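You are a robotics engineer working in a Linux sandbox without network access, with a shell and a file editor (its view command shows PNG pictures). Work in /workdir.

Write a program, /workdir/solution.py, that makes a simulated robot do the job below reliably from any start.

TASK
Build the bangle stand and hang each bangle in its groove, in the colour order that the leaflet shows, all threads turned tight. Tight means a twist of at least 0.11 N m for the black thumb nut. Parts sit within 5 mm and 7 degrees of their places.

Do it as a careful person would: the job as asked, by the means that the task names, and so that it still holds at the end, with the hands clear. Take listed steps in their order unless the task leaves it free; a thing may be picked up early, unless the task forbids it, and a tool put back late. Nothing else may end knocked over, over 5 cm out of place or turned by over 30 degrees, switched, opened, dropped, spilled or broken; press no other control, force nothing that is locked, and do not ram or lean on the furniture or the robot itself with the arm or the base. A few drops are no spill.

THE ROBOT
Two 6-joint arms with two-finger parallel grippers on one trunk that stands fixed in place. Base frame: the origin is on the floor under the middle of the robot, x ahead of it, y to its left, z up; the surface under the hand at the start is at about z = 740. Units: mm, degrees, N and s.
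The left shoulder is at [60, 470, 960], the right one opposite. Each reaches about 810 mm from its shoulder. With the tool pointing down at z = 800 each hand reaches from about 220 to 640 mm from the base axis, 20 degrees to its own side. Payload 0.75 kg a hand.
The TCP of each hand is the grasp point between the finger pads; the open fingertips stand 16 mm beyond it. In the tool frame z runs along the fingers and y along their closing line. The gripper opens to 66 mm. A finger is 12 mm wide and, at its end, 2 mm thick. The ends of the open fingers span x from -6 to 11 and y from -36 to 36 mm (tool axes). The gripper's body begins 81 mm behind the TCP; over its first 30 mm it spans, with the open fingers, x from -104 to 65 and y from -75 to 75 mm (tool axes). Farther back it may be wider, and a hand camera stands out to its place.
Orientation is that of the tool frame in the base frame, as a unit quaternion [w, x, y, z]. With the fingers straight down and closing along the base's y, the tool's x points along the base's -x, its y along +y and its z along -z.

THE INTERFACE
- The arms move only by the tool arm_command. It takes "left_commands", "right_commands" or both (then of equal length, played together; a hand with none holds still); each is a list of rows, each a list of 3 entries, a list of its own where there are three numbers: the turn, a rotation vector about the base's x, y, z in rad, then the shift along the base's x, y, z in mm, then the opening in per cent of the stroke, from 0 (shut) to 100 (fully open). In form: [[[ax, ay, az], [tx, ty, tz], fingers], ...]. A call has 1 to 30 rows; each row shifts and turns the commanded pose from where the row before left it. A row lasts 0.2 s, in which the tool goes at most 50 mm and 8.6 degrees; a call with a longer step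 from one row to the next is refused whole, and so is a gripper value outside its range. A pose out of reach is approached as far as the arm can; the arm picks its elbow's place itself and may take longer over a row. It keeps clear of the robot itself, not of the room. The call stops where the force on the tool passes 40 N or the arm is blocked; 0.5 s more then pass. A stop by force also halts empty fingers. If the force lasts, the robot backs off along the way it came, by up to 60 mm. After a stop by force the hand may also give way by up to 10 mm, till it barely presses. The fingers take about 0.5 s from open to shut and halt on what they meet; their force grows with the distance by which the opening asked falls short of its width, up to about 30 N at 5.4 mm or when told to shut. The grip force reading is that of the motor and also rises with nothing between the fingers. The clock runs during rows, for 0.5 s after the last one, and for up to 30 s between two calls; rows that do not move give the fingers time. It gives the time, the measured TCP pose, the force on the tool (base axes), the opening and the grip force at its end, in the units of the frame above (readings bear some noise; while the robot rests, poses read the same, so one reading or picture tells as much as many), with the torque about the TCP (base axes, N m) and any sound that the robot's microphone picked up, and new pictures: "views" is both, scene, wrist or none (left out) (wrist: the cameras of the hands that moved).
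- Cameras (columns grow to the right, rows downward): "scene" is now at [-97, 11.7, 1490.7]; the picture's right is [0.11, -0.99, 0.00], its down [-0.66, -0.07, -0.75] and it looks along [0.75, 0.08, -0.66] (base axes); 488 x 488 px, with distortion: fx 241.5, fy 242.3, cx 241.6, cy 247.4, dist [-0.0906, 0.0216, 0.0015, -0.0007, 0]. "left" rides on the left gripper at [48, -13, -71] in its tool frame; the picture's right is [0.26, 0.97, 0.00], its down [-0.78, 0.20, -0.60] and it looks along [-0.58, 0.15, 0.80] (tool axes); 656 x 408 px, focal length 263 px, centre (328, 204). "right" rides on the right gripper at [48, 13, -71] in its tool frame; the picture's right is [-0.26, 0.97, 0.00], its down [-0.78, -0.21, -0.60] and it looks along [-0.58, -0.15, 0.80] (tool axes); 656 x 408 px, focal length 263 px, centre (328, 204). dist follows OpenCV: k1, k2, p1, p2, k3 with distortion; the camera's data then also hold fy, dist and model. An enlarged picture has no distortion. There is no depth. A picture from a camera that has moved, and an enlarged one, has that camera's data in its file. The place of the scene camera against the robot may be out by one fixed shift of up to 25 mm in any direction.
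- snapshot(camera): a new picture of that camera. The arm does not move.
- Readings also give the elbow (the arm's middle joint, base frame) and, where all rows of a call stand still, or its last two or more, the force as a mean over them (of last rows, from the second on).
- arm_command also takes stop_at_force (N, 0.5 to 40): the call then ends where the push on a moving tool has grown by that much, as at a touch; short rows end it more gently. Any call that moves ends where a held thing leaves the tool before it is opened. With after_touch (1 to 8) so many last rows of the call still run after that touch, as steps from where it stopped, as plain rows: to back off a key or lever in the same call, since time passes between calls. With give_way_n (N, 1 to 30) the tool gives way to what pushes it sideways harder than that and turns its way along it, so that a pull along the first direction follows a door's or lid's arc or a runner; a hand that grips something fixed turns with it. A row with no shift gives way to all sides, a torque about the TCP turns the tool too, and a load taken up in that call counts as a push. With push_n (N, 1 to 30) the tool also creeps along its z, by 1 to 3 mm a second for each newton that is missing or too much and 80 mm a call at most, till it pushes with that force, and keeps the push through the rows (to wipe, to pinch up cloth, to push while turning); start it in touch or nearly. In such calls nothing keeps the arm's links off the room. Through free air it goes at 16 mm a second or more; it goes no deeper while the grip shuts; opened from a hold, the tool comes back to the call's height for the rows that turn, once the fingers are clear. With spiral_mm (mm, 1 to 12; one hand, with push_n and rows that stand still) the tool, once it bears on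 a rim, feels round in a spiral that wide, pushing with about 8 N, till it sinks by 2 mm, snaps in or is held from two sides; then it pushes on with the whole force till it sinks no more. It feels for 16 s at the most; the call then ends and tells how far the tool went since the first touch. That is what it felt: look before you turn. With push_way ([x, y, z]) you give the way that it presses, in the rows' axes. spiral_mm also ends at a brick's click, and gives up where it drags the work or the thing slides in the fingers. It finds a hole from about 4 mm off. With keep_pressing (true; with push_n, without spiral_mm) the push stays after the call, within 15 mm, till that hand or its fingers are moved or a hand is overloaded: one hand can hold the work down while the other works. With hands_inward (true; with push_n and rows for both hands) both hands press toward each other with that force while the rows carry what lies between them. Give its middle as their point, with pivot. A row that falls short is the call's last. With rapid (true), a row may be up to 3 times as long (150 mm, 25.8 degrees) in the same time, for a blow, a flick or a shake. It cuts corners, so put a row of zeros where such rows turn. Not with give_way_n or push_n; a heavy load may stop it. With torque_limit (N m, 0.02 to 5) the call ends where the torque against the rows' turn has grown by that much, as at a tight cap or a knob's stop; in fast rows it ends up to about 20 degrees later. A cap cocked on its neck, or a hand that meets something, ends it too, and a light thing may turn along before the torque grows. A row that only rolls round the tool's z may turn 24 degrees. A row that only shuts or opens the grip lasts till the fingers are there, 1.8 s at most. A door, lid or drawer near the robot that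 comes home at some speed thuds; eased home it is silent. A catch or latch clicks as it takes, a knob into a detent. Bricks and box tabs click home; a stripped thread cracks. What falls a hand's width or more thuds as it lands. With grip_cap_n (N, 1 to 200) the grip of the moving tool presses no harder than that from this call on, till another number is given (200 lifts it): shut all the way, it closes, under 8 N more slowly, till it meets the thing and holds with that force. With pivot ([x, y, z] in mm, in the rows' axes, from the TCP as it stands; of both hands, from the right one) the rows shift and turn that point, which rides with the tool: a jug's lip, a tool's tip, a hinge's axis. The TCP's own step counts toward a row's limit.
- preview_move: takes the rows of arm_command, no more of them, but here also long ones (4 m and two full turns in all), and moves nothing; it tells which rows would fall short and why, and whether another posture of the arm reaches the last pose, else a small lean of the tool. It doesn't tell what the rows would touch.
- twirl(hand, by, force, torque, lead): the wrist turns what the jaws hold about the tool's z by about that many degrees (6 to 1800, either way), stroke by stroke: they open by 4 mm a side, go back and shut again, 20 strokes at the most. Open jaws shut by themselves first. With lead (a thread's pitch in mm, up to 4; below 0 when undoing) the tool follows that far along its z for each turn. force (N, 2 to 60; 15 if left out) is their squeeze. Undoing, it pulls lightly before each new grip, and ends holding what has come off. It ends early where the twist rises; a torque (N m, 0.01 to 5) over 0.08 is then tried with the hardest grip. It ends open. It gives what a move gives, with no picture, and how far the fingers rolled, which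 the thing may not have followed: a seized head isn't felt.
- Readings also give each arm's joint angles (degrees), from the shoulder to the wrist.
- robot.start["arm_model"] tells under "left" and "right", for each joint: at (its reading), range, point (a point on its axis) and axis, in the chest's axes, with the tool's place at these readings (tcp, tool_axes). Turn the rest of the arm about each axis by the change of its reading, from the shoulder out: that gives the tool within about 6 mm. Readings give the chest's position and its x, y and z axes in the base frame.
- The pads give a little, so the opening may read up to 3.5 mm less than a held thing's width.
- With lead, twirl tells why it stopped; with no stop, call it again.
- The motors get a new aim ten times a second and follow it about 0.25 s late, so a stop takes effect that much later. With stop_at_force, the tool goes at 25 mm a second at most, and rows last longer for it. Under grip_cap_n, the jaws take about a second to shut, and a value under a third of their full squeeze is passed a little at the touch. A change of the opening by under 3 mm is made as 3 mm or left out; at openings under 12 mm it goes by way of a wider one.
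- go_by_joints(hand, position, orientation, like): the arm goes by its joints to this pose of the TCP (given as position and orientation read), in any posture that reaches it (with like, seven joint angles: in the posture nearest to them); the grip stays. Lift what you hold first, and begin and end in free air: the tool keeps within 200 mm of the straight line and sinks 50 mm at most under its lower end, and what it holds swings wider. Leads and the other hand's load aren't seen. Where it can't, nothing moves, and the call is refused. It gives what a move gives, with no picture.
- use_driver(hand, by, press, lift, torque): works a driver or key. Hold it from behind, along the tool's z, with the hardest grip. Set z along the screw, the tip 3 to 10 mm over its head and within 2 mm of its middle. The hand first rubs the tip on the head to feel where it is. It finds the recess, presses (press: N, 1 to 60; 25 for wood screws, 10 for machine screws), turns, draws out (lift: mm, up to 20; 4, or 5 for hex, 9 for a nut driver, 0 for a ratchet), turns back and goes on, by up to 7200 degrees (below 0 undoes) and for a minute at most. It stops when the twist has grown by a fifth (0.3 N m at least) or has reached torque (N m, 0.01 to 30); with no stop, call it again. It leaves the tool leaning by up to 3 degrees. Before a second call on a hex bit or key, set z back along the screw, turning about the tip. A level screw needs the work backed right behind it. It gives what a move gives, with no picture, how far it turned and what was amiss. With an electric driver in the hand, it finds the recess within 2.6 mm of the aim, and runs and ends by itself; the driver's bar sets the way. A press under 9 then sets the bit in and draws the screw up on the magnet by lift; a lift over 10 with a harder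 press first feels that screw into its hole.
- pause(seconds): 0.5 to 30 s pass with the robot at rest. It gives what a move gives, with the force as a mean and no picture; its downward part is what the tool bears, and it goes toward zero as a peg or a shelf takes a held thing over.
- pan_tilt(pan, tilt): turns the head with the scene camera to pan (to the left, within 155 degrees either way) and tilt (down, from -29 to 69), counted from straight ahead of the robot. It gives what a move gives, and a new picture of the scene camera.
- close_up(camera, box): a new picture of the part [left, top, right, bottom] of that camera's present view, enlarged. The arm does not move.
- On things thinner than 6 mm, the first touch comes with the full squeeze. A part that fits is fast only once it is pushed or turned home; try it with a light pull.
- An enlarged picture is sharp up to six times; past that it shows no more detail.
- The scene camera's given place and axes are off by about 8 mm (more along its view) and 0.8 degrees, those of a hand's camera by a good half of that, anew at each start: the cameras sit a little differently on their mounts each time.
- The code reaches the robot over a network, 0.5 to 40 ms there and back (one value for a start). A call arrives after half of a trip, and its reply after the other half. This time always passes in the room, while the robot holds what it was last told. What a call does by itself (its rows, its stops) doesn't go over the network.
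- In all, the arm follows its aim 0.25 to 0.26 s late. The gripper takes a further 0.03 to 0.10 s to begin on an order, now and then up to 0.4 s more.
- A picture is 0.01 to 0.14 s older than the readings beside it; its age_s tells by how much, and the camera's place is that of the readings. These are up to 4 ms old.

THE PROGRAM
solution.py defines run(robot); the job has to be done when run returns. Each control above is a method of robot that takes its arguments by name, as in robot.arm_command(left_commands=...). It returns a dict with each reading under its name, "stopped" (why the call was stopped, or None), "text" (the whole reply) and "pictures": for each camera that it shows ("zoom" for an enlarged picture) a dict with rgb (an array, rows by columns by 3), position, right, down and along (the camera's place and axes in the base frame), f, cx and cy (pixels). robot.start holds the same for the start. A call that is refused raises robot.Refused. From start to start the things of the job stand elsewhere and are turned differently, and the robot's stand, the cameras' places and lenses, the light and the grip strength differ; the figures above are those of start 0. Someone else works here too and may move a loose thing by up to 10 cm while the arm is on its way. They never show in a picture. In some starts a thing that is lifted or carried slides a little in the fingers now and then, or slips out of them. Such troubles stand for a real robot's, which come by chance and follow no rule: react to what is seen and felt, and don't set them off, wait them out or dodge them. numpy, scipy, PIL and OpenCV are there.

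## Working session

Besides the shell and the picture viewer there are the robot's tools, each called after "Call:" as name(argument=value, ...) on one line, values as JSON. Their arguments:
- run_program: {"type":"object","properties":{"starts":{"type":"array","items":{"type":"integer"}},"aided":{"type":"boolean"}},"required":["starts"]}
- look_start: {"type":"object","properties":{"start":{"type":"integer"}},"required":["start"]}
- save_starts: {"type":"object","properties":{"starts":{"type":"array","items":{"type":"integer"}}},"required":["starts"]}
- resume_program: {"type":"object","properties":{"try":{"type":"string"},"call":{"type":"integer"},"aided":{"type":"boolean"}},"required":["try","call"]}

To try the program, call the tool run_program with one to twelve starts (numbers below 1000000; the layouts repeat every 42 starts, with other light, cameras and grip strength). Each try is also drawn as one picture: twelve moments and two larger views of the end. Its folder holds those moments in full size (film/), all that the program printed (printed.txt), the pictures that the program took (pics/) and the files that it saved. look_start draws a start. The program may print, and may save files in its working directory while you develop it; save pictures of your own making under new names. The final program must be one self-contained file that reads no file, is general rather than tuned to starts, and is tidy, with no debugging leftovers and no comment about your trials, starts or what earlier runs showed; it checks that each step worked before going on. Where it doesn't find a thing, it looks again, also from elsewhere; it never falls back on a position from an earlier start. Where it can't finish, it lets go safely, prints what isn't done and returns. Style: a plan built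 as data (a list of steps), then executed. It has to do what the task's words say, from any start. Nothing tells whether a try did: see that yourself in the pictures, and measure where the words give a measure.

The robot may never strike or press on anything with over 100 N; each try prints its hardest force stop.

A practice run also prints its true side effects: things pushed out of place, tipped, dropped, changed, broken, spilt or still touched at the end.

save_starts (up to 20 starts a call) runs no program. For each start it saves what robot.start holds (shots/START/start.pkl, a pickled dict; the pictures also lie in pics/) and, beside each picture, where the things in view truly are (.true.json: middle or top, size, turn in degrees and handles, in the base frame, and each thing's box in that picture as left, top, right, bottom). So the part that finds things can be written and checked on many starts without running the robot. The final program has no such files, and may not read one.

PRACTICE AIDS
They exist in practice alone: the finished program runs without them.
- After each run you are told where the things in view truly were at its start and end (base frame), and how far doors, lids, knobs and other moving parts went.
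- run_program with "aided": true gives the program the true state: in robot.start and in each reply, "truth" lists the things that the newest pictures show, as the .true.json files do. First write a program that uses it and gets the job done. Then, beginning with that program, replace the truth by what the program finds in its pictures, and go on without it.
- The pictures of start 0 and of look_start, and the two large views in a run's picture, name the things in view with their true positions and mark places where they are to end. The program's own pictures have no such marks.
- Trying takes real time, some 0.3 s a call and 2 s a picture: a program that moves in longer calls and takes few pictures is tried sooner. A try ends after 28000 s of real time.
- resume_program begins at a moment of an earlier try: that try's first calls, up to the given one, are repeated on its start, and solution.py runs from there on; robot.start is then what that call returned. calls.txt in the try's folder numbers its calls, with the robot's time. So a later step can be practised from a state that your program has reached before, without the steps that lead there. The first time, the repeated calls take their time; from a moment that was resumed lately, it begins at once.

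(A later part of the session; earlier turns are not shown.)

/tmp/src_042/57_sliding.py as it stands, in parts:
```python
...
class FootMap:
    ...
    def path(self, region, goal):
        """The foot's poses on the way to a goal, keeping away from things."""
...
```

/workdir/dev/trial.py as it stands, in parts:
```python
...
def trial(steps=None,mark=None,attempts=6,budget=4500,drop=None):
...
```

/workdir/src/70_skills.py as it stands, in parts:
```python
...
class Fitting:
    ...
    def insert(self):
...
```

```bash
cd /workdir; cat src/50_robot.py
```

```text
# --------------------------------------------------------- arms and cameras

STICK = rad([0.27, 0.62, 0.3, 0.15, 0.12, 0.3])      # the lag that it takes to move each joint
SAG = rad([0, -0.18, -0.07, -0.8, -1.2, 0])          # the lag that each N m of gravity adds
STIFFNESS = np.array([43, 280, 230, 50, 42, 10.4])   # N m per rad
FULL_OPENING, FULL_GRIP = 66.0, 200.0


def limited(info, noise):
    """The information that is left of a measurement once noise of this covariance is added."""
    return info @ np.linalg.inv(np.eye(len(info)) + noise @ info)


def window(camera, pose, points, margin):
    """The box of a camera's plain picture that holds these points, in the picture's own proportions."""
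    local = put(inv(pose), points)
    flat = local[:, :2] / np.maximum(local[:, 2:], 1)
    k1, k2 = camera.get("dist", (0, 0))[:2]
    r2 = np.minimum((flat ** 2).sum(1, keepdims=True), 2)
    pixels = camera["f"] * flat * (1 + k1 * r2 + k2 * r2 ** 2) + [camera["cx"], camera["cy"]]
    size = np.array(camera["rgb"].shape[1::-1], float)
    low, high = np.clip(pixels.min(0), 0, size), np.clip(pixels.max(0), 0, size)
    pad = 2 * margin * camera["f"] / max(np.median(local[:, 2]), 30)
    half = size / 2 * np.clip(((high - low + pad) / size).max(), 1 / 6, 1)
    middle = np.clip((low + high) / 2, half, size - half)
    return [float(v) for v in np.clip(np.r_[middle - half, middle + half], 0, np.tile(size, 2))]


class Head:
    """The scene camera. It stays still and fixes the frame in which all places are told."""

    def __init__(self, robot):
        self.robot, self.camera = robot, robot.start["pictures"]["scene"]
        self.pose, self.white = camera_pose(self.camera), white_point(self.camera["rgb"])

    def look(self, points, margin=25.0):
        reply = self.robot.close_up(camera="scene", box=window(self.camera, self.pose, points, margin))
        return View(reply["pictures"]["zoom"], self.pose, self.white)


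class Arm:
    """One arm with its camera. Poses are true ones: the readings, corrected by what the camera has shown.

    Motions are queued by line, follow and jaws, and run by go.
    """

    def __init__(self, robot, hand, arms):
        self.robot, self.hand, self.arms = robot, hand, arms
        self.error, self.error_cov, self.sights = NO_ERROR.copy(), np.diag(ERROR_SD ** 2), []
        self.camera = robot.start["pictures"][hand]
        self.white = white_point(self.camera["rgb"])
        self.opening, self.squeeze, self.lean, self.rows = FULL_OPENING, FULL_GRIP, np.zeros(6), []
        self.load, self.held, self.grasp = None, None, None
        self.goal, self.failures = IDENTITY, []
        self.read(robot.start)
        self.mount = frame((inv(self.reading) @ camera_pose(self.camera))[:3, :3], [47.8, 12.8 * SIDE[hand], -70.7])
        self.command = self.sent = self.aim(self.q, 0)

    def read(self, reply):
        w, x, y, z = reply[self.hand + "_orientation"]
        self.q = self.end = rad(np.delete(reply[self.hand + "_joint angles"], 2))
        told = frame(Rotation.from_quat([x, y, z, w]).as_matrix(), reply[self.hand + "_position"])
        self.reading = frame(blend(told, links(self.hand, self.q)[-1], 0.5)[:3, :3], told[:3, 3])
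        self.width, self.moment = reply[self.hand + "_width"], np.array(reply[self.hand + "_moment"])

    def corrected(self, q, reading):
        return self.links_at(q)[-1] @ inv(links(self.hand, q)[-1]) @ reading

    def links_at(self, q):
        return true_links(self.hand, q, self.error)

    @property
    def pose(self):
        return self.corrected(self.q, self.reading)

    @property
    def shoulder(self):
        return SHOULDER[self.hand] + self.error[6:9]

    def true_mount(self):
        return self.mount @ frame(rot(self.error[19:22]), self.error[22:25])

    def bodies(self, q=None, width=None):
        """The fingers, palm, forearm and upper arm as (shape, pose) pairs: now, or at other joint angles."""
        frames = self.links_at(self.q if q is None else q)
        tool = self.pose if q is None else frames[-1]
        return [(fingers(round(width or self.width)), tool), (PALM[self.hand], tool),
                (ARM_LINK, frames[2]), (ARM_LINK, frames[1])]

    def joints_for(self, pose):
        """The readings at which the tool truly is at this pose; None if it cannot get there."""
        reading = frame(pose[:3, :3], pose[:3, 3] - self.error[6:9] - 25 * unit(pose[:3, 3] - self.shoulder))
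        for _ in range(4):
            q = solve_joints(self.hand, reading)
            if q is None:
                return None
            reading = reading @ inv(self.links_at(q)[-1]) @ pose
        return solve_joints(self.hand, reading)

    def allows(self, q, spare=0.0):
        """Whether joint angles are within their range by some degrees, and keep the hand off the robot's deck."""
        if q is None or (q < JOINT_RANGE[:, 0] + rad(spare)).any() or (q > JOINT_RANGE[:, 1] - rad(spare)).any():
            return False
        return (put(links(self.hand, q)[-1], HAND_POINTS[self.hand])[:, ::2] - DECK).max(1).min() > 3 * spare

    def deck_edge(self):
        """The true x of the deck's edge, between the arms."""
        q = solve_joints(self.hand, tool_pose([240, 0, 860]))
        return DECK[0] + (self.links_at(q)[-1] - links(self.hand, q)[-1])[0, 3]

    def slopes(self, q, point):
        """The twist at a point for a unit turn of each joint."""
        axes, origins = joint_axes(self.hand, self.links_at(q))
        return np.c_[axes, np.cross(axes, point - origins)].T

    # The camera

    def look(self, points=None, margin=15.0):
        if points is None:
            picture = self.robot.snapshot(camera=self.hand)["pictures"][self.hand]
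        else:
            area = window(self.camera, self.pose @ self.true_mount(), points, margin)
            picture = self.robot.close_up(camera=self.hand, box=area)["pictures"]["zoom"]
        view = View(picture, self.pose @ self.true_mount(), self.white)
        view.cover(fingers(round(self.width)), self.pose, 2.0)
        return view

    def sight_fingers(self):
        """Learn how the camera sits on the hand from views of the fingertips against a light ground."""
        for opening in (FULL_OPENING, 26):
            width = self.jaws(opening).go().width
            self.fit_fingers(self.look(put(self.pose, [[3, -width / 2, 12], [3, width / 2, 12]]), 16), width)
        self.jaws(FULL_OPENING).go()

    def fit_fingers(self, view, width):
        view.pose, view.blind[:] = self.true_mount(), 0
        tips = Shape(Skin([finger(side, width, 18) for side in (-1, 1)], is_dark, DARK_HUE))
        starts = [shift(*depth * unit(tips.middle - view.eye)) for depth in (-6, 0, 6)]
        starts = [shift(*put(slide_onto(tips, start, view, 90), tips.middle) - tips.middle) for start in starts]
        guesses = [Guess(tips, start, spread(0.5, 5), view.eye).fit([view], (), (8, 5, 3, 2, 1)) for start in starts]
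        guess = max(guesses, key=lambda guess: guess.share)
        if guess.share > 0.7:
            self.sights.append((None, None, inv(guess.pose) @ view.pose, limited(guess.info, spread(0.15, 0.15))))
            self.calibrate()

    def camera_slopes(self, q, reading):
        """The camera's pose (in the tool's frame, if q is None) and its twist for a unit of each error."""
        if q is None:
            camera = self.true_mount()
            return camera, np.c_[np.zeros((6, 19)), np.kron(np.eye(2), camera[:3, :3])]
        camera, frames = self.corrected(q, reading) @ self.true_mount(), self.links_at(q)
        joints = self.slopes(q, camera[:3, 3]).T
        base = np.c_[np.eye(3), np.cross(np.eye(3), camera[:3, 3] - frames[0][:3, 3])]
        slides = [np.r_[0, 0, 0, way] for way in (EX, EY, EZ, frames[1][:3, 2], frames[2][:3, 2], frames[4][:3, 2])]
        sags = joints[1:] * gravity_torque(self.hand, q)[1:, None]
        return camera, np.vstack([joints, slides[:3], base[:2], slides[3:], sags,
                                  np.kron(np.eye(2), camera[:3, :3].T)]).T

    def sight(self, shape, pose, others=()):
        """Learn the arm's errors from a view of a shape whose pose is known. Returns whether it was seen."""
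        noise, (_, slopes) = spread(0.06, 0.35), self.camera_slopes(self.q, self.reading)
        prior = slopes @ self.error_cov @ slopes.T + noise
        doubt = self.camera["f"] * np.sqrt(np.trace(prior[:3, :3]) + np.trace(prior[3:, 3:]) / 200 ** 2)
        view = self.look() if doubt > 6 else self.look(put(pose, shape.corners), 20)
        starts = [pose]
        if doubt > 6:
            way = unit(put(pose, shape.middle) - view.eye)
            starts = (slide_onto(shape, shift(*depth * way) @ turn_about(view.eye, rad(roll) * way) @ pose, view,
                                 min(90, 2.5 * doubt)) for depth, roll in product((0, -20, 20), (0, -4, 4)))
        reaches = (24, 12, 6, 4, 3) if doubt > 6 else (14, 7, 4, 3)
        guess = best_fit((Guess(shape, start, 2 * prior, view.eye).fit([view], others, reaches) for start in starts), 0.95)
        if guess.count < 60 or guess.share < 0.82:
            return False
        motion = pose @ inv(guess.pose)
        turn = np.kron(np.eye(2), motion[:3, :3])
        self.sights.append((self.q, self.reading, motion @ view.pose, limited(turn @ guess.info @ turn.T, noise)))
        self.calibrate()
        return True

    def calibrate(self):
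        for _ in range(3):
            total, push = np.diag(ERROR_SD ** -2), -self.error / ERROR_SD ** 2
            for q, reading, measured, info in self.sights:
                camera, slopes = self.camera_slopes(q, reading)
                miss = twist(measured @ inv(camera), camera[:3, 3])
                weight = info / max(1.0, np.sqrt(abs(miss @ info @ miss) / 16))
                total, push = total + slopes.T @ weight @ slopes, push + slopes.T @ weight @ miss
            self.error = self.error + np.linalg.solve(total, push)
        self.error_cov = np.linalg.inv(total)

    # Motion

    def aim(self, q, lean):
        """The command that brings the soft joints to rest at q, each pulled the way that lean says."""
        return links(self.hand, q + SAG * gravity_torque(self.hand, q) + STICK * lean)[-1]

    def towards(self, command, rapid=False):
        """Queue the rows that take the command there."""
        start, (distance, angle) = self.command, apart(self.command, command)
        parts = int(max(distance / 49, angle / 8.5) / (3 if rapid else 1)) + 1
        for part in range(1, parts + 1):
            pose = blend(start, command, part / parts)
            self.rows.append([rotvec(pose @ inv(self.command)).tolist(), (pose - self.command)[:3, 3].tolist(),
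                              100 * self.opening / FULL_OPENING])
            self.command = pose
        return self

    def follow(self, path, rapid=False):
        for q in path:
            self.lean = np.clip((q - self.end) / rad(0.12), -1, 1)
            self.end = q
            self.towards(self.aim(q, self.lean), rapid)
        return self

    def line(self, pose, step=20.0):
        """Queue a straight line; where it leaves the arm's reach, the joints turn evenly instead."""
        here = self.links_at(self.end)[-1]
        distance, angle = apart(here, pose)
        count = int(max(distance / step, angle / min(6.5, step / 2))) + 1
        path = [self.joints_for(blend(here, pose, i / count)) for i in range(1, count + 1)]
        if not self.allows(path[-1]):
            self.cancel()
            raise Trouble(f"the {self.hand} arm cannot reach {pose[:3, 3].round()}")
        if not all(self.allows(q) for q in path) or np.abs(np.diff([self.end] + path, axis=0)).max() > rad(25):
            path = np.linspace(self.end, path[-1], count + 1)[1:]
        return self.follow(path)

    def wait(self):
        return self.towards(self.command)

    def jaws(self, opening):
        self.opening = float(np.clip(opening, 0, FULL_OPENING))
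        return self.wait()

    def go(self, free=True, **options):
        """Run the queue, and read both arms: an idle one creeps.

        After a move through free air, the joints' lag tells where the command really is.
        """
        before, rows, self.rows = self.q, self.rows, []
        for start in range(0, len(rows), 30):
            reply = self.robot.arm_command(**{self.hand + "_commands": rows[start:start + 30]}, **options)
            for arm in self.arms:
                arm.read(reply)
            if reply["stopped"]:
                self.command = self.sent = self.reading
                raise Stopped(f"the {self.hand} arm was stopped: {reply['stopped']}")
            if "out of reach" in reply["text"]:
                self.command = self.sent = self.aim(self.q, 0)
                raise Trouble(f"the {self.hand} arm fell short of where it was sent")
        aimed = solve_joints(self.hand, self.command)
        if free and aimed is not None:
            lag = aimed - self.q - SAG * gravity_torque(self.hand, self.q)
            sliding = (np.abs(self.lean) == 1) & (np.abs(self.q - before) > rad(0.15))
            expected = np.where(sliding, STICK * self.lean, np.clip(lag, -STICK, STICK))
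            self.command = links(self.hand, aimed - 0.6 * (lag - expected))[-1]
        self.sent, self.lean = self.command, np.zeros(6)
        if self.load and not self.holds():
            raise Trouble(f"the {self.load.name} has slipped out of the {self.hand} hand")
        return self

    def holds(self):
        return self.opening == 0 and self.width > 0.3 * self.grasp.width

    def cancel(self):
        self.rows, self.command, self.end = [], self.sent, self.q

    def relax(self):
        """Queue the command under which the arm rests where it is."""
        return self.towards(self.aim(self.q, 0))

    def push(self, pose, force, point):
        """Go to a pose, or press toward it with this force at a point."""
        q = self.joints_for(pose)
        if q is not None:
            strain = self.slopes(q, point)[3:].T @ force / 1000 / STIFFNESS
            self.towards(self.aim(q + strain, np.clip((q - self.q) / rad(0.12), -1, 1))).go(free=False)

    def settle(self, pose, point=None, within=0.8, turn_within=0.8, tries=6, weights=(1, 1, 1), free=True):
        """Nudge the sticking joints till a point that rides with the tool is where it is at this pose."""
        local, extra = np.zeros(3) if point is None else put(inv(pose), point), np.zeros(6)
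        scale = np.r_[np.full(3, 1 / rad(turn_within)), 1.5 * np.array(weights) / within]
        for attempt in range(tries + 1):
            here = self.pose
            miss = twist(pose @ inv(here), put(here, local))
            good = norm(miss[3:] * weights) < within and deg(norm(miss[:3])) < turn_within
            if good or attempt == tries:
                return good
            change, before = fewest_joints(self.slopes(self.q, put(here, local)) * scale[:, None], miss * scale), self.q
            self.lean = np.sign(change)
            self.towards(self.aim(self.q + change + extra * (extra * change > 0), self.lean)).go(free)
            extra = (np.abs(self.q - before) < rad(0.05)) * (extra + np.clip(change, -rad(0.12), rad(0.12)))

    def grip(self, force=FULL_GRIP):
        """Shut the jaws, and tell how wide they stay."""
        options = {} if force == self.squeeze else {"grip_cap_n": force}
        self.squeeze = force
        return self.jaws(0).go(free=False, **options).width


def fewest_joints(slopes, miss):
    """The change of the joints that makes up for a miss; each joint that moves adds some scatter of its own."""
    options = []
    for choice in range(1, 64):
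        used, change = (choice >> np.arange(6)) & 1 == 1, np.zeros(6)
        part = slopes[:, used]
        change[used] = np.linalg.solve(part.T @ part + np.eye(used.sum()) / rad(3) ** 2, part.T @ miss)
        options.append((norm(slopes @ change - miss) ** 2 + norm(part * rad(0.1)) ** 2, change))
    return min(options, key=first)[1]
```

```bash
cd /workdir/dev; (TR=1 timeout 560 /tmp/py t_mock.py 0 > /tmp/m0.txt 2>&1 &) ; TR=1 timeout 560 /tmp/py t_mock.py 3 > /tmp/m3.txt 2>&1; sleep 5; tail -20 /tmp/m0.txt /tmp/m3.txt
```

```text
tail: option used in invalid context -- 2
```

```bash
cat /tmp/m0.txt /tmp/m3.txt | cut -c1-250
```

```text
Trying to put the middle roll in its place: the long roll is no longer where it was
Trying to put the black bangle in its place: the right arm was stopped: the held thing left the tool
3 OK foot [417.  49.] 65 edge 280 t 856 cpu 122 calls 917 pics 471
     [put middling post] middling post slid
     [put low roll] long roll slid
     [put middle roll] long roll moved
     [put middle roll] long roll slid
     [put middle nut] nut slid
     [put low nut] purple bangle put down
     [put blue bangle] blue bangle slid
     [put black bangle] black bangle slipped
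     [put black bangle] black bangle put down
     [put black bangle] black bangle slid
     [put green bangle] green bangle slid
     [put pink bangle] pink bangle slid
```

```bash
cat /tmp/m0.txt | cut -c1-250; cd /workdir; cat > solution.py <<'EOF'
import sys; sys.path.insert(0,'/workdir/dev')
from trial import trial
run=trial(budget=3600)
EOF
```

```text
(no output)
```

```bash
sleep 100; cat /tmp/m0.txt | cut -c1-250; pgrep -af t_mock
```

```text
Trying to put the middling post in its place: the middling post does not go home
Trying to put the middling post in its place: the middling post does not go home
Trying to put the middle nut in its place: the right arm was stopped: the held thing left the tool
Trying to put the low nut in its place: the right arm was stopped: the held thing left the tool
Trying to put the blue bangle in its place: the right hand closed to 11 mm instead of 59
Trying to put the blue bangle in its place: the right hand closed to 11 mm instead of 59
Trying to put the blue bangle in its place: the right hand closed to 11 mm instead of 59
Trying to put the blue bangle in its place: the right hand closed to 11 mm instead of 59
Trying to put the pink bangle in its place: the right arm was stopped: the held thing left the tool
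Trying to put the pink bangle in its place: the right hand closed to 11 mm instead of 59
0 OK foot [389.  49.] 56 edge 230 t 1035 cpu 217 calls 1111 pics 569
     [put sign] sign slid
     [put short post] short post slid
     [put middling post] middling post slid
     [put middle nut] nut slipped
     [put middle nut] nut slid
     [turn the middle nut tight] nut off centre by 4
     [put low nut] blue bangle slipped
     [put low nut] nut put down
     [put low nut] right fingers hits ['blue bangle']
     [put blue bangle] blue bangle put down
     [put black bangle] black bangle slid
     [put green bangle] green bangle slid
```

Call:
run_program(starts=[306,310,313,314,319,320,322,324,300,297,316,329])

```text
start 306: the program ran to its end; ended at 1158 s after 1054 calls; force stops 0; side effects: none; picture: runs/043_start306/film.png
truly, at the start (base frame, mm): bangle stand foot middle [550.0, 16.0, 752.0], turned 85.0 degrees; price sign middle [645.0, -277.0, 772.0], turned -90.0 degrees; short post middle [648.0, 304.0, 801.0], turned -87.0 degrees; long velvet roll middle [426.0, 294.0, 764.0], turned 73.0 degrees; red bangle middle [553.0, -215.0, 777.0], turned -90.0 degrees; orange bangle middle [461.0, -131.0, 777.0], turned -90.0 degrees; yellow bangle middle [461.0, -299.0, 777.0], turned -90.0 degrees; green bangle middle [553.0, -257.0, 777.0], turned -90.0 degrees; middling post middle [640.0, 439.0, 826.0], turned -87.0 degrees; long velvet roll middle [513.0, 306.0, 764.0], turned -84.0 degrees; teal bangle middle [461.0, -215.0, 777.0], turned -90.0 degrees; blue bangle middle [553.0, -131.0, 777.0], turned -90.0 degrees; purple bangle middle [553.0, -299.0, 777.0], turned -90.0 degrees; pink bangle middle [461.0, -173.0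, 777.0], turned -90.0 degrees; tall post middle [644.0, 371.0, 851.0], turned -87.0 degrees; short velvet roll middle [599.0, 433.0, 764.0], turned 96.0 degrees
truly, at the end (base frame, mm): bangle stand foot middle [425.0, 43.0, 752.0], turned -9.0 degrees; price sign middle [408.0, -60.0, 777.0], turned -9.0 degrees; short post middle [415.0, -21.0, 797.0], turned -99.0 degrees; long velvet roll middle [415.0, -21.0, 820.0], turned -9.0 degrees; red bangle middle [335.0, -9.0, 807.0], turned -9.0 degrees; orange bangle middle [371.0, -14.0, 807.0], turned -9.0 degrees; yellow bangle middle [456.0, -27.0, 807.0], turned -10.0 degrees; green bangle middle [495.0, -33.0, 807.0], turned -10.0 degrees; middling post middle [427.0, 58.0, 822.0], turned -100.0 degrees; long velvet roll middle [427.0, 58.0, 870.0], turned -8.0 degrees; teal bangle middle [347.0, 70.0, 857.0], turned -9.0 degrees; blue bangle middle [385.0, 64.0, 857.0], turned -10.0 degrees; purple bangle middle [469.0, 52.0, 857.0], turned 172.0 degrees; pink bangle middle [506.0, 46.0, 857.0], turned 173.0 degrees; tall post middle [440.0, 137.0, 847.0], turned 171.0 degrees; short velvet roll middle [440.0, 137.0, 920.0], turned -8.0 degrees
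put the top roll: the left arm was stopped: stopped in row 6 (left hand): the held thing l
put the low nut: the nut cannot be taken where it lies
GAVE UP
turn the low nut tight: the nut cannot be taken where it lies
real 2600

start 310: the program ran to its end; ended at 697 s after 811 calls; force stops 0; side effects: bs roll0 is still touched; picture: runs/043_start310/film.png
truly, at the start (base frame, mm): bangle stand foot middle [428.0, 78.0, 752.0], turned 16.0 degrees; price sign middle [495.0, -277.0, 772.0], turned -90.0 degrees; short post middle [519.0, 296.0, 801.0], turned -91.0 degrees; long velvet roll middle [282.0, 397.0, 762.0], turned 90.0 degrees; red bangle middle [403.0, -215.0, 777.0], turned -90.0 degrees; orange bangle middle [311.0, -131.0, 777.0], turned -90.0 degrees; yellow bangle middle [311.0, -299.0, 777.0], turned -90.0 degrees; green bangle middle [403.0, -257.0, 777.0], turned -90.0 degrees; middling post middle [521.0, 432.0, 826.0], turned -91.0 degrees; long velvet roll middle [384.0, 366.0, 764.0], turned -91.0 degrees; teal bangle middle [311.0, -215.0, 777.0], turned -90.0 degrees; blue bangle middle [403.0, -131.0, 777.0], turned -90.0 degrees; purple bangle middle [403.0, -299.0, 777.0], turned -90.0 degrees; pink bangle middle [311.0, -173.0, 777.0], turned -90.0 degrees; tall post middle [520.0, 364.0, 851.0], turned -91.0 degrees; short velvet roll middle [440.0, 397.0, 764.0], turned 80.0 degrees
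truly, at the end (base frame, mm): bangle stand foot middle [382.0, 97.0, 752.0], turned -55.0 degrees; price sign middle [296.0, 37.0, 777.0], turned -55.0 degrees; short post middle [329.0, 59.0, 797.0], turned 35.0 degrees; long velvet roll middle [449.0, 139.0, 955.0], turned 151.0 degrees; red bangle middle [403.0, -215.0, 777.0], turned -90.0 degrees; orange bangle middle [311.0, -131.0, 777.0], turned -90.0 degrees; yellow bangle middle [309.0, -299.0, 778.0], turned -90.0 degrees; green bangle middle [402.0, -257.0, 777.0], turned -90.0 degrees; middling post middle [394.0, 105.0, 822.0], turned -145.0 degrees; long velvet roll middle [329.0, 60.0, 820.0], turned -55.0 degrees; teal bangle middle [311.0, -215.0, 778.0], turned -90.0 degrees; blue bangle middle [403.0, -131.0, 777.0], turned -90.0 degrees; purple bangle middle [402.0, -299.0, 777.0], turned -90.0 degrees; pink bangle middle [311.0, -173.0, 777.0], turned -90.0 degrees; tall post middle [454.0, 141.0, 850.0], turned 125.0 degrees; short velvet roll middle [394.0, 105.0, 870.0], turned 125.0 degrees
put the short post: the short post does not go in
put the low roll: the long roll is no longer where it was
put the top roll: the short roll is not seen in the left hand
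put the top roll: the part cannot be brought to its place as it is held
GAVE UP
real 1912

start 313: the program ran to its end; ended at 1179 s after 1091 calls; force stops 0; side effects: none; picture: runs/043_start313/film.png
truly, at the start (base frame, mm): bangle stand foot middle [516.0, 137.0, 752.0], turned -86.0 degrees; price sign middle [549.0, -250.0, 772.0], turned -86.0 degrees; short post middle [547.0, 295.0, 801.0], turned -88.0 degrees; long velvet roll middle [315.0, 448.0, 764.0], turned 94.0 degrees; red bangle middle [453.0, -195.0, 777.0], turned -86.0 degrees; orange bangle middle [355.0, -118.0, 777.0], turned -86.0 degrees; yellow bangle middle [368.0, -286.0, 777.0], turned -86.0 degrees; green bangle middle [456.0, -237.0, 777.0], turned -86.0 degrees; middling post middle [544.0, 431.0, 826.0], turned -88.0 degrees; long velvet roll middle [410.0, 359.0, 764.0], turned -88.0 degrees; teal bangle middle [361.0, -202.0, 777.0], turned -86.0 degrees; blue bangle middle [447.0, -111.0, 777.0], turned -86.0 degrees; purple bangle middle [459.0, -279.0, 777.0], turned -86.0 degrees; pink bangle middle [358.0, -160.0, 777.0], turned -86.0 degrees; tall post middle [546.0, 363.0, 851.0], turned -88.0 degrees; short velvet roll middle [457.0, 449.0, 764.0], turned 90.0 degrees
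truly, at the end (base frame, mm): bangle stand foot middle [392.0, 79.0, 752.0], turned -25.0 degrees; price sign middle [348.0, -16.0, 777.0], turned -25.0 degrees; short post middle [365.0, 20.0, 797.0], turned 64.0 degrees; long velvet roll middle [365.0, 20.0, 820.0], turned -27.0 degrees; red bangle middle [292.0, 57.0, 806.0], turned -26.0 degrees; orange bangle middle [327.0, 40.0, 807.0], turned -27.0 degrees; yellow bangle middle [404.0, 0.0, 807.0], turned -28.0 degrees; green bangle middle [436.0, -16.0, 807.0], turned -28.0 degrees; middling post middle [398.0, 93.0, 822.0], turned -116.0 degrees; long velvet roll middle [398.0, 93.0, 870.0], turned -28.0 degrees; teal bangle middle [326.0, 131.0, 856.0], turned -28.0 degrees; blue bangle middle [361.0, 112.0, 857.0], turned -28.0 degrees; purple bangle middle [437.0, 72.0, 857.0], turned -28.0 degrees; pink bangle middle [470.0, 55.0, 857.0], turned -28.0 degrees; tall post middle [432.0, 165.0, 847.0], turned -114.0 degrees; short velvet roll middle [432.0, 165.0, 920.0], turned 155.0 degrees
real 2674

start 314: the program ran to its end; ended at 1148 s after 1054 calls; force stops 0; side effects: none; picture: runs/043_start314/film.png
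truly, at the start (base frame, mm): bangle stand foot middle [516.0, 45.0, 752.0], turned -86.0 degrees; price sign middle [595.0, -377.0, 772.0], turned -90.0 degrees; short post middle [586.0, 195.0, 801.0], turned -93.0 degrees; long velvet roll middle [348.0, 305.0, 762.0], turned -67.0 degrees; red bangle middle [504.0, -315.0, 777.0], turned -90.0 degrees; orange bangle middle [412.0, -231.0, 777.0], turned -90.0 degrees; yellow bangle middle [412.0, -399.0, 777.0], turned -90.0 degrees; green bangle middle [504.0, -357.0, 777.0], turned -90.0 degrees; middling post middle [593.0, 331.0, 826.0], turned -93.0 degrees; long velvet roll middle [454.0, 271.0, 764.0], turned -93.0 degrees; teal bangle middle [412.0, -315.0, 777.0], turned -90.0 degrees; blue bangle middle [504.0, -231.0, 777.0], turned -90.0 degrees; purple bangle middle [504.0, -399.0, 777.0], turned -90.0 degrees; pink bangle middle [412.0, -273.0, 777.0], turned -90.0 degrees; tall post middle [589.0, 263.0, 851.0], turned -93.0 degrees; short velvet roll middle [516.0, 267.0, 764.0], turned -93.0 degrees
truly, at the end (base frame, mm): bangle stand foot middle [393.0, 8.0, 752.0], turned -9.0 degrees; price sign middle [377.0, -95.0, 777.0], turned -9.0 degrees; short post middle [383.0, -56.0, 797.0], turned 171.0 degrees; long velvet roll middle [396.0, 23.0, 870.0], turned 171.0 degrees; red bangle middle [301.0, -44.0, 807.0], turned -7.0 degrees; orange bangle middle [340.0, -50.0, 807.0], turned -8.0 degrees; yellow bangle middle [424.0, -62.0, 807.0], turned -8.0 degrees; green bangle middle [462.0, -68.0, 807.0], turned -8.0 degrees; middling post middle [396.0, 23.0, 822.0], turned -99.0 degrees; long velvet roll middle [383.0, -56.0, 820.0], turned -9.0 degrees; teal bangle middle [315.0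, 36.0, 857.0], turned -7.0 degrees; blue bangle middle [352.0, 30.0, 857.0], turned -8.0 degrees; purple bangle middle [438.0, 16.0, 857.0], turned -9.0 degrees; pink bangle middle [474.0, 11.0, 857.0], turned -9.0 degrees; tall post middle [408.0, 102.0, 847.0], turned 172.0 degrees; short velvet roll middle [408.0, 102.0, 920.0], turned -8.0 degrees
real 2730

start 319: the program ran to its end; ended at 1789 s after 1339 calls; force stops 0; side effects: none; picture: runs/043_start319/film.png
truly, at the start (base frame, mm): bangle stand foot middle [446.0, -63.0, 752.0], turned -109.0 degrees; price sign middle [545.0, -377.0, 772.0], turned -90.0 degrees; short post middle [549.0, 196.0, 801.0], turned -86.0 degrees; long velvet roll middle [304.0, 246.0, 762.0], turned 113.0 degrees; red bangle middle [453.0, -315.0, 777.0], turned -90.0 degrees; orange bangle middle [361.0, -231.0, 777.0], turned -90.0 degrees; yellow bangle middle [361.0, -399.0, 777.0], turned -90.0 degrees; green bangle middle [453.0, -357.0, 777.0], turned -90.0 degrees; middling post middle [540.0, 332.0, 826.0], turned -86.0 degrees; long velvet roll middle [412.0, 341.0, 764.0], turned -89.0 degrees; teal bangle middle [361.0, -315.0, 777.0], turned -90.0 degrees; blue bangle middle [453.0, -231.0, 777.0], turned -90.0 degrees; purple bangle middle [453.0, -399.0, 777.0], turned -90.0 degrees; pink bangle middle [361.0, -273.0, 777.0], turned -90.0 degrees; tall post middle [545.0, 264.0, 851.0], turned -86.0 degrees; short velvet roll middle [455.0, 177.0, 764.0], turned -180.0 degrees
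truly, at the end (base frame, mm): bangle stand foot middle [388.0, -36.0, 752.0], turned -11.0 degrees; price sign middle [368.0, -139.0, 777.0], turned -11.0 degrees; short post middle [376.0, -100.0, 797.0], turned 169.0 degrees; long velvet roll middle [391.0, -21.0, 870.0], turned -8.0 degrees; red bangle middle [448.0, -315.0, 778.0], turned -90.0 degrees; orange bangle middle [357.0, -230.0, 778.0], turned -91.0 degrees; yellow bangle middle [355.0, -398.0, 778.0], turned -90.0 degrees; green bangle middle [448.0, -357.0, 778.0], turned -90.0 degrees; middling post middle [391.0, -21.0, 822.0], turned -101.0 degrees; long velvet roll middle [375.0, -100.0, 820.0], turned -11.0 degrees; teal bangle middle [357.0, -314.0, 778.0], turned -91.0 degrees; blue bangle middle [449.0, -231.0, 778.0], turned -91.0 degrees; purple bangle middle [537.0, -245.0, 777.0], turned -91.0 degrees; pink bangle middle [356.0, -272.0, 778.0], turned -91.0 degrees; tall post middle [406.0, 57.0, 847.0], turned -100.0 degrees; short velvet roll middle [406.0, 57.0, 920.0], turned 170.0 degrees
put the low nut: the nut is not
put the low nut: the nut is no longer where it was
put the low nut: the right hand closed to 0 mm instead of 20
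GAVE UP
turn the low nut tight: the nut is nowhere to be seen
turn the low nut tight: the nut is no longer where it was
turn the low nut tight: the right hand closed to 0 mm instead of 20
OUT OF TIME
real 3686

start 320: the program ran to its end; ended at 1231 s after 1087 calls; force stops 0; side effects: none; picture: runs/043_start320/film.png
truly, at the start (base frame, mm): bangle stand foot middle [496.0, 16.0, 752.0], turned 107.0 degrees; price sign middle [595.0, -327.0, 772.0], turned -90.0 degrees; short post middle [586.0, 264.0, 801.0], turned -97.0 degrees; long velvet roll middle [398.0, 356.0, 764.0], turned -97.0 degrees; red bangle middle [503.0, -265.0, 777.0], turned -90.0 degrees; orange bangle middle [411.0, -181.0, 777.0], turned -90.0 degrees; yellow bangle middle [411.0, -349.0, 777.0], turned -90.0 degrees; green bangle middle [503.0, -307.0, 777.0], turned -90.0 degrees; middling post middle [603.0, 399.0, 826.0], turned -97.0 degrees; long velvet roll middle [459.0, 349.0, 764.0], turned -97.0 degrees; teal bangle middle [411.0, -265.0, 777.0], turned -90.0 degrees; blue bangle middle [503.0, -181.0, 777.0], turned -90.0 degrees; purple bangle middle [503.0, -349.0, 777.0], turned -90.0 degrees; pink bangle middle [411.0, -223.0, 777.0], turned -90.0 degrees; tall post middle [594.0, 332.0, 851.0], turned -97.0 degrees; short velvet roll middle [521.0, 341.0, 764.0], turned -97.0 degrees
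truly, at the end (base frame, mm): bangle stand foot middle [385.0, 17.0, 752.0], turned -6.0 degrees; price sign middle [373.0, -87.0, 777.0], turned -6.0 degrees; short post middle [377.0, -48.0, 797.0], turned 174.0 degrees; long velvet roll middle [377.0, -48.0, 820.0], turned 174.0 degrees; red bangle middle [297.0, -39.0, 807.0], turned -7.0 degrees; orange bangle middle [335.0, -43.0, 807.0], turned -6.0 degrees; yellow bangle middle [421.0, -53.0, 807.0], turned -8.0 degrees; green bangle middle [458.0, -57.0, 807.0], turned -8.0 degrees; middling post middle [386.0, 32.0, 822.0], turned 174.0 degrees; long velvet roll middle [386.0, 32.0, 870.0], turned 173.0 degrees; teal bangle middle [306.0, 42.0, 857.0], turned -6.0 degrees; blue bangle middle [345.0, 37.0, 856.0], turned -7.0 degrees; purple bangle middle [429.0, 26.0, 857.0], turned -6.0 degrees; pink bangle middle [467.0, 22.0, 857.0], turned -8.0 degrees; tall post middle [395.0, 111.0, 847.0], turned 174.0 degrees; short velvet roll middle [395.0, 111.0, 920.0], turned -7.0 degrees
real 2778

start 322: the program ran to its end; ended at 1155 s after 1193 calls; force stops 0; side effects: none; picture: runs/043_start322/film.png
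truly, at the start (base frame, mm): bangle stand foot middle [418.0, -20.0, 752.0], turned -77.0 degrees; price sign middle [475.0, -339.0, 772.0], turned -95.0 degrees; short post middle [485.0, 239.0, 801.0], turned -102.0 degrees; long velvet roll middle [286.0, 400.0, 764.0], turned 80.0 degrees; red bangle middle [389.0, -269.0, 777.0], turned -95.0 degrees; orange bangle middle [305.0, -178.0, 777.0], turned -95.0 degrees; yellow bangle middle [290.0, -345.0, 777.0], turned -95.0 degrees; green bangle middle [386.0, -311.0, 777.0], turned -95.0 degrees; middling post middle [513.0, 372.0, 826.0], turned -102.0 degrees; long velvet roll middle [373.0, 345.0, 764.0], turned -108.0 degrees; teal bangle middle [298.0, -261.0, 777.0], turned -95.0 degrees; blue bangle middle [397.0, -186.0, 777.0], turned -95.0 degrees; purple bangle middle [382.0, -353.0, 777.0], turned -95.0 degrees; pink bangle middle [301.0, -220.0, 777.0], turned -95.0 degrees; tall post middle [499.0, 305.0, 851.0], turned -102.0 degrees; short velvet roll middle [431.0, 246.0, 764.0], turned -88.0 degrees
truly, at the end (base frame, mm): bangle stand foot middle [384.0, 34.0, 752.0], turned -31.0 degrees; price sign middle [331.0, -56.0, 777.0], turned -31.0 degrees; short post middle [351.0, -22.0, 797.0], turned 59.0 degrees; long velvet roll middle [391.0, 47.0, 870.0], turned 148.0 degrees; red bangle middle [281.0, 20.0, 807.0], turned -32.0 degrees; orange bangle middle [315.0, 0.0, 807.0], turned -31.0 degrees; yellow bangle middle [389.0, -44.0, 807.0], turned -32.0 degrees; green bangle middle [419.0, -62.0, 807.0], turned -29.0 degrees; middling post middle [391.0, 47.0, 822.0], turned -121.0 degrees; long velvet roll middle [351.0, -21.0, 820.0], turned 149.0 degrees; teal bangle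 middle [322.0, 90.0, 857.0], turned -30.0 degrees; blue bangle middle [353.0, 71.0, 857.0], turned -31.0 degrees; purple bangle middle [429.0, 24.0, 857.0], turned -33.0 degrees; pink bangle middle [461.0, 5.0, 857.0], turned -32.0 degrees; tall post middle [432.0, 116.0, 847.0], turned 150.0 degrees; short velvet roll middle [432.0, 116.0, 920.0], turned -31.0 degrees
real 2768

start 324: the program ran to its end; ended at 1131 s after 1047 calls; force stops 0; side effects: none; picture: runs/043_start324/film.png
truly, at the start (base frame, mm): bangle stand foot middle [479.0, 28.0, 752.0], turned 22.0 degrees; price sign middle [520.0, -331.0, 772.0], turned -85.0 degrees; short post middle [531.0, 254.0, 801.0], turned -84.0 degrees; long velvet roll middle [319.0, 359.0, 764.0], turned -83.0 degrees; red bangle middle [423.0, -277.0, 777.0], turned -85.0 degrees; orange bangle middle [325.0, -201.0, 777.0], turned -85.0 degrees; yellow bangle middle [339.0, -368.0, 777.0], turned -85.0 degrees; green bangle middle [427.0, -319.0, 777.0], turned -85.0 degrees; middling post middle [517.0, 389.0, 826.0], turned -84.0 degrees; long velvet roll middle [388.0, 308.0, 764.0], turned -84.0 degrees; teal bangle middle [332.0, -285.0, 777.0], turned -85.0 degrees; blue bangle middle [416.0, -193.0, 777.0], turned -85.0 degrees; purple bangle middle [430.0, -361.0, 777.0], turned -85.0 degrees; pink bangle middle [328.0, -243.0, 777.0], turned -85.0 degrees; tall post middle [524.0, 322.0, 851.0], turned -84.0 degrees; short velvet roll middle [450.0, 314.0, 764.0], turned -84.0 degrees
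truly, at the end (base frame, mm): bangle stand foot middle [389.0, 28.0, 752.0], turned -23.0 degrees; price sign middle [347.0, -68.0, 777.0], turned -24.0 degrees; short post middle [363.0, -31.0, 797.0], turned 155.0 degrees; long velvet roll middle [363.0, -31.0, 820.0], turned -25.0 degrees; red bangle middle [289.0, 3.0, 807.0], turned -25.0 degrees; orange bangle middle [324.0, -13.0, 807.0], turned -25.0 degrees; yellow bangle middle [400.0, -48.0, 807.0], turned -25.0 degrees; green bangle middle [435.0, -64.0, 807.0], turned -24.0 degrees; middling post middle [395.0, 42.0, 822.0], turned -113.0 degrees; long velvet roll middle [395.0, 42.0, 870.0], turned -24.0 degrees; teal bangle middle [321.0, 74.0, 857.0], turned -22.0 degrees; blue bangle middle [357.0, 59.0, 856.0], turned -22.0 degrees; purple bangle middle [435.0, 25.0, 857.0], turned -22.0 degrees; pink bangle middle [470.0, 10.0, 857.0], turned -24.0 degrees; tall post middle [426.0, 116.0, 847.0], turned -113.0 degrees; short velvet roll middle [426.0, 116.0, 920.0], turned -24.0 degrees
put the top nut: the right arm was stopped: stopped in row 8 (right hand): the held thing 
put the middle nut: the nut is no longer where it was
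real 2586

start 300: the program ran to its end; ended at 1455 s after 1344 calls; force stops 0; side effects: none; picture: runs/043_start300/film.png
truly, at the start (base frame, mm): bangle stand foot middle [598.0, -60.0, 752.0], turned -88.0 degrees; price sign middle [695.0, -377.0, 772.0], turned -90.0 degrees; short post middle [683.0, 202.0, 801.0], turned -89.0 degrees; long velvet roll middle [476.0, 193.0, 764.0], turned -85.0 degrees; red bangle middle [603.0, -315.0, 777.0], turned -90.0 degrees; orange bangle middle [511.0, -231.0, 777.0], turned -90.0 degrees; yellow bangle middle [511.0, -399.0, 777.0], turned -90.0 degrees; green bangle middle [603.0, -357.0, 777.0], turned -90.0 degrees; middling post middle [681.0, 338.0, 826.0], turned -89.0 degrees; long velvet roll middle [546.0, 269.0, 764.0], turned -89.0 degrees; teal bangle middle [511.0, -315.0, 777.0], turned -90.0 degrees; blue bangle middle [603.0, -231.0, 777.0], turned -90.0 degrees; purple bangle middle [603.0, -399.0, 777.0], turned -90.0 degrees; pink bangle middle [511.0, -273.0, 777.0], turned -90.0 degrees; tall post middle [682.0, 270.0, 851.0], turned -89.0 degrees; short velvet roll middle [623.0, 227.0, 764.0], turned -73.0 degrees
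truly, at the end (base frame, mm): bangle stand foot middle [453.0, -47.0, 752.0], turned 4.0 degrees; price sign middle [459.0, -152.0, 777.0], turned 3.0 degrees; short post middle [457.0, -112.0, 797.0], turned -177.0 degrees; long velvet roll middle [457.0, -112.0, 820.0], turned 3.0 degrees; red bangle middle [376.0, -116.0, 807.0], turned 3.0 degrees; orange bangle middle [413.0, -114.0, 806.0], turned 3.0 degrees; yellow bangle middle [500.0, -110.0, 807.0], turned 3.0 degrees; green bangle middle [536.0, -108.0, 807.0], turned 3.0 degrees; middling post middle [452.0, -32.0, 822.0], turned -177.0 degrees; long velvet roll middle [452.0, -32.0, 870.0], turned 5.0 degrees; teal bangle middle [372.0, -39.0, 857.0], turned 4.0 degrees; blue bangle middle [409.0, -36.0, 857.0], turned 5.0 degrees; purple bangle middle [493.0, -29.0, 857.0], turned -179.0 degrees; pink bangle middle [530.0, -26.0, 857.0], turned -172.0 degrees; tall post middle [447.0, 48.0, 847.0], turned -177.0 degrees; short velvet roll middle [447.0, 48.0, 920.0], turned 2.0 degrees
real 3134

start 297: the program ran to its end; ended at 1363 s after 1143 calls; force stops 0; side effects: none; picture: runs/043_start297/film.png
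truly, at the start (base frame, mm): bangle stand foot middle [496.0, 130.0, 752.0], turned 95.0 degrees; price sign middle [584.0, -292.0, 772.0], turned -92.0 degrees; short post middle [599.0, 301.0, 801.0], turned -98.0 degrees; long velvet roll middle [394.0, 411.0, 764.0], turned 87.0 degrees; red bangle middle [494.0, -228.0, 777.0], turned -92.0 degrees; orange bangle middle [404.0, -142.0, 777.0], turned -92.0 degrees; yellow bangle middle [400.0, -310.0, 777.0], turned -92.0 degrees; green bangle middle [493.0, -270.0, 777.0], turned -92.0 degrees; middling post middle [617.0, 436.0, 826.0], turned -98.0 degrees; long velvet roll middle [473.0, 387.0, 764.0], turned -98.0 degrees; teal bangle middle [402.0, -226.0, 777.0], turned -92.0 degrees; blue bangle middle [496.0, -144.0, 777.0], turned -92.0 degrees; purple bangle middle [492.0, -312.0, 777.0], turned -92.0 degrees; pink bangle middle [403.0, -184.0, 777.0], turned -92.0 degrees; tall post middle [608.0, 369.0, 851.0], turned -98.0 degrees; short velvet roll middle [550.0, 309.0, 764.0], turned -95.0 degrees
truly, at the end (base frame, mm): bangle stand foot middle [403.0, 47.0, 752.0], turned -21.0 degrees; price sign middle [367.0, -52.0, 777.0], turned -21.0 degrees; short post middle [381.0, -14.0, 797.0], turned 159.0 degrees; long velvet roll middle [381.0, -14.0, 820.0], turned -21.0 degrees; red bangle middle [305.0, 14.0, 807.0], turned -21.0 degrees; orange bangle middle [340.0, 1.0, 807.0], turned -21.0 degrees; yellow bangle middle [422.0, -30.0, 807.0], turned -24.0 degrees; green bangle middle [454.0, -42.0, 807.0], turned -20.0 degrees; middling post middle [409.0, 61.0, 822.0], turned -111.0 degrees; long velvet roll middle [409.0, 61.0, 870.0], turned 160.0 degrees; teal bangle middle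 [333.0, 89.0, 857.0], turned -20.0 degrees; blue bangle middle [369.0, 76.0, 857.0], turned -21.0 degrees; purple bangle middle [450.0, 46.0, 857.0], turned -21.0 degrees; pink bangle middle [483.0, 34.0, 857.0], turned -19.0 degrees; tall post middle [437.0, 136.0, 847.0], turned -110.0 degrees; short velvet roll middle [437.0, 136.0, 920.0], turned -20.0 degrees
turn the low nut tight: the low nut does not run down tight
turn the low nut tight: no arm can turn the nut
GAVE UP
real 2866

start 316: the program ran to its end; ended at 1738 s after 1722 calls; force stops 0; side effects: none; picture: runs/043_start316/film.png
truly, at the start (base frame, mm): bangle stand foot middle [552.0, -26.0, 752.0], turned 82.0 degrees; price sign middle [644.0, -313.0, 772.0], turned -89.0 degrees; short post middle [660.0, 244.0, 801.0], turned -84.0 degrees; long velvet roll middle [434.0, 201.0, 764.0], turned -97.0 degrees; red bangle middle [551.0, -252.0, 777.0], turned -89.0 degrees; orange bangle middle [458.0, -169.0, 777.0], turned -89.0 degrees; yellow bangle middle [461.0, -337.0, 777.0], turned -89.0 degrees; green bangle middle [552.0, -294.0, 777.0], turned -89.0 degrees; middling post middle [645.0, 379.0, 826.0], turned -84.0 degrees; long velvet roll middle [517.0, 296.0, 764.0], turned -84.0 degrees; teal bangle middle [459.0, -253.0, 777.0], turned -89.0 degrees; blue bangle middle [550.0, -168.0, 777.0], turned -89.0 degrees; purple bangle middle [553.0, -336.0, 777.0], turned -89.0 degrees; pink bangle middle [459.0, -211.0, 777.0], turned -89.0 degrees; tall post middle [652.0, 312.0, 851.0], turned -84.0 degrees; short velvet roll middle [589.0, 336.0, 764.0], turned 100.0 degrees
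truly, at the end (base frame, mm): bangle stand foot middle [494.0, 27.0, 752.0], turned -31.0 degrees; price sign middle [440.0, -63.0, 777.0], turned -31.0 degrees; short post middle [461.0, -29.0, 797.0], turned -122.0 degrees; long velvet roll middle [502.0, 39.0, 870.0], turned -30.0 degrees; red bangle middle [391.0, 15.0, 807.0], turned -31.0 degrees; orange bangle middle [423.0, -5.0, 807.0], turned -30.0 degrees; yellow bangle middle [497.0, -52.0, 807.0], turned -33.0 degrees; green bangle middle [528.0, -71.0, 807.0], turned -32.0 degrees; middling post middle [502.0, 39.0, 822.0], turned -122.0 degrees; long velvet roll middle [461.0, -29.0, 820.0], turned -32.0 degrees; teal bangle middle [431.0, 81.0, 857.0], turned -29.0 degrees; blue bangle middle [464.0, 62.0, 856.0], turned -29.0 degrees; purple bangle middle [539.0, 18.0, 856.0], turned -30.0 degrees; pink bangle middle [573.0, -2.0, 857.0], turned -31.0 degrees; tall post middle [543.0, 108.0, 847.0], turned -121.0 degrees; short velvet roll middle [543.0, 108.0, 920.0], turned 148.0 degrees
put the short post: the short post does not go in
put the middling post: the middling post does not go in
OUT OF TIME
real 3601

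start 329: the program ran to its end; ended at 1293 s after 1215 calls; force stops 0; side effects: none; picture: runs/043_start329/film.png
truly, at the start (base frame, mm): bangle stand foot middle [558.0, 53.0, 752.0], turned -79.0 degrees; price sign middle [642.0, -269.0, 772.0], turned -89.0 degrees; short post middle [633.0, 311.0, 801.0], turned -98.0 degrees; long velvet roll middle [397.0, 402.0, 760.0], turned 84.0 degrees; red bangle middle [549.0, -210.0, 777.0], turned -89.0 degrees; orange bangle middle [455.0, -128.0, 777.0], turned -89.0 degrees; yellow bangle middle [459.0, -296.0, 777.0], turned -89.0 degrees; green bangle middle [550.0, -252.0, 777.0], turned -89.0 degrees; middling post middle [651.0, 445.0, 826.0], turned -98.0 degrees; long velvet roll middle [530.0, 483.0, 764.0], turned -97.0 degrees; teal bangle middle [457.0, -212.0, 777.0], turned -89.0 degrees; blue bangle middle [547.0, -126.0, 777.0], turned -89.0 degrees; purple bangle middle [551.0, -294.0, 777.0], turned -89.0 degrees; pink bangle middle [456.0, -170.0, 777.0], turned -89.0 degrees; tall post middle [642.0, 378.0, 851.0], turned -98.0 degrees; short velvet roll middle [569.0, 388.0, 764.0], turned -98.0 degrees
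truly, at the end (base frame, mm): bangle stand foot middle [407.0, 38.0, 752.0], turned -4.0 degrees; price sign middle [399.0, -67.0, 777.0], turned -4.0 degrees; short post middle [402.0, -27.0, 797.0], turned 175.0 degrees; long velvet roll middle [408.0, 53.0, 870.0], turned 176.0 degrees; red bangle middle [322.0, -20.0, 807.0], turned -5.0 degrees; orange bangle middle [359.0, -23.0, 807.0], turned -6.0 degrees; yellow bangle middle [446.0, -31.0, 807.0], turned -6.0 degrees; green bangle middle [483.0, -34.0, 807.0], turned -6.0 degrees; middling post middle [408.0, 53.0, 822.0], turned 176.0 degrees; long velvet roll middle [402.0, -27.0, 820.0], turned -5.0 degrees; teal bangle middle [327.0, 59.0, 856.0], turned -4.0 degrees; blue bangle middle [366.0, 56.0, 856.0], turned -4.0 degrees; purple bangle middle [450.0, 50.0, 857.0], turned 177.0 degrees; pink bangle middle [489.0, 46.0, 857.0], turned 176.0 degrees; tall post middle [414.0, 133.0, 847.0], turned -94.0 degrees; short velvet roll middle [414.0, 132.0, 920.0], turned -4.0 degrees
put the short post: the short post does not go in
put the top nut: the nut is no longer where it was
real 2862
```

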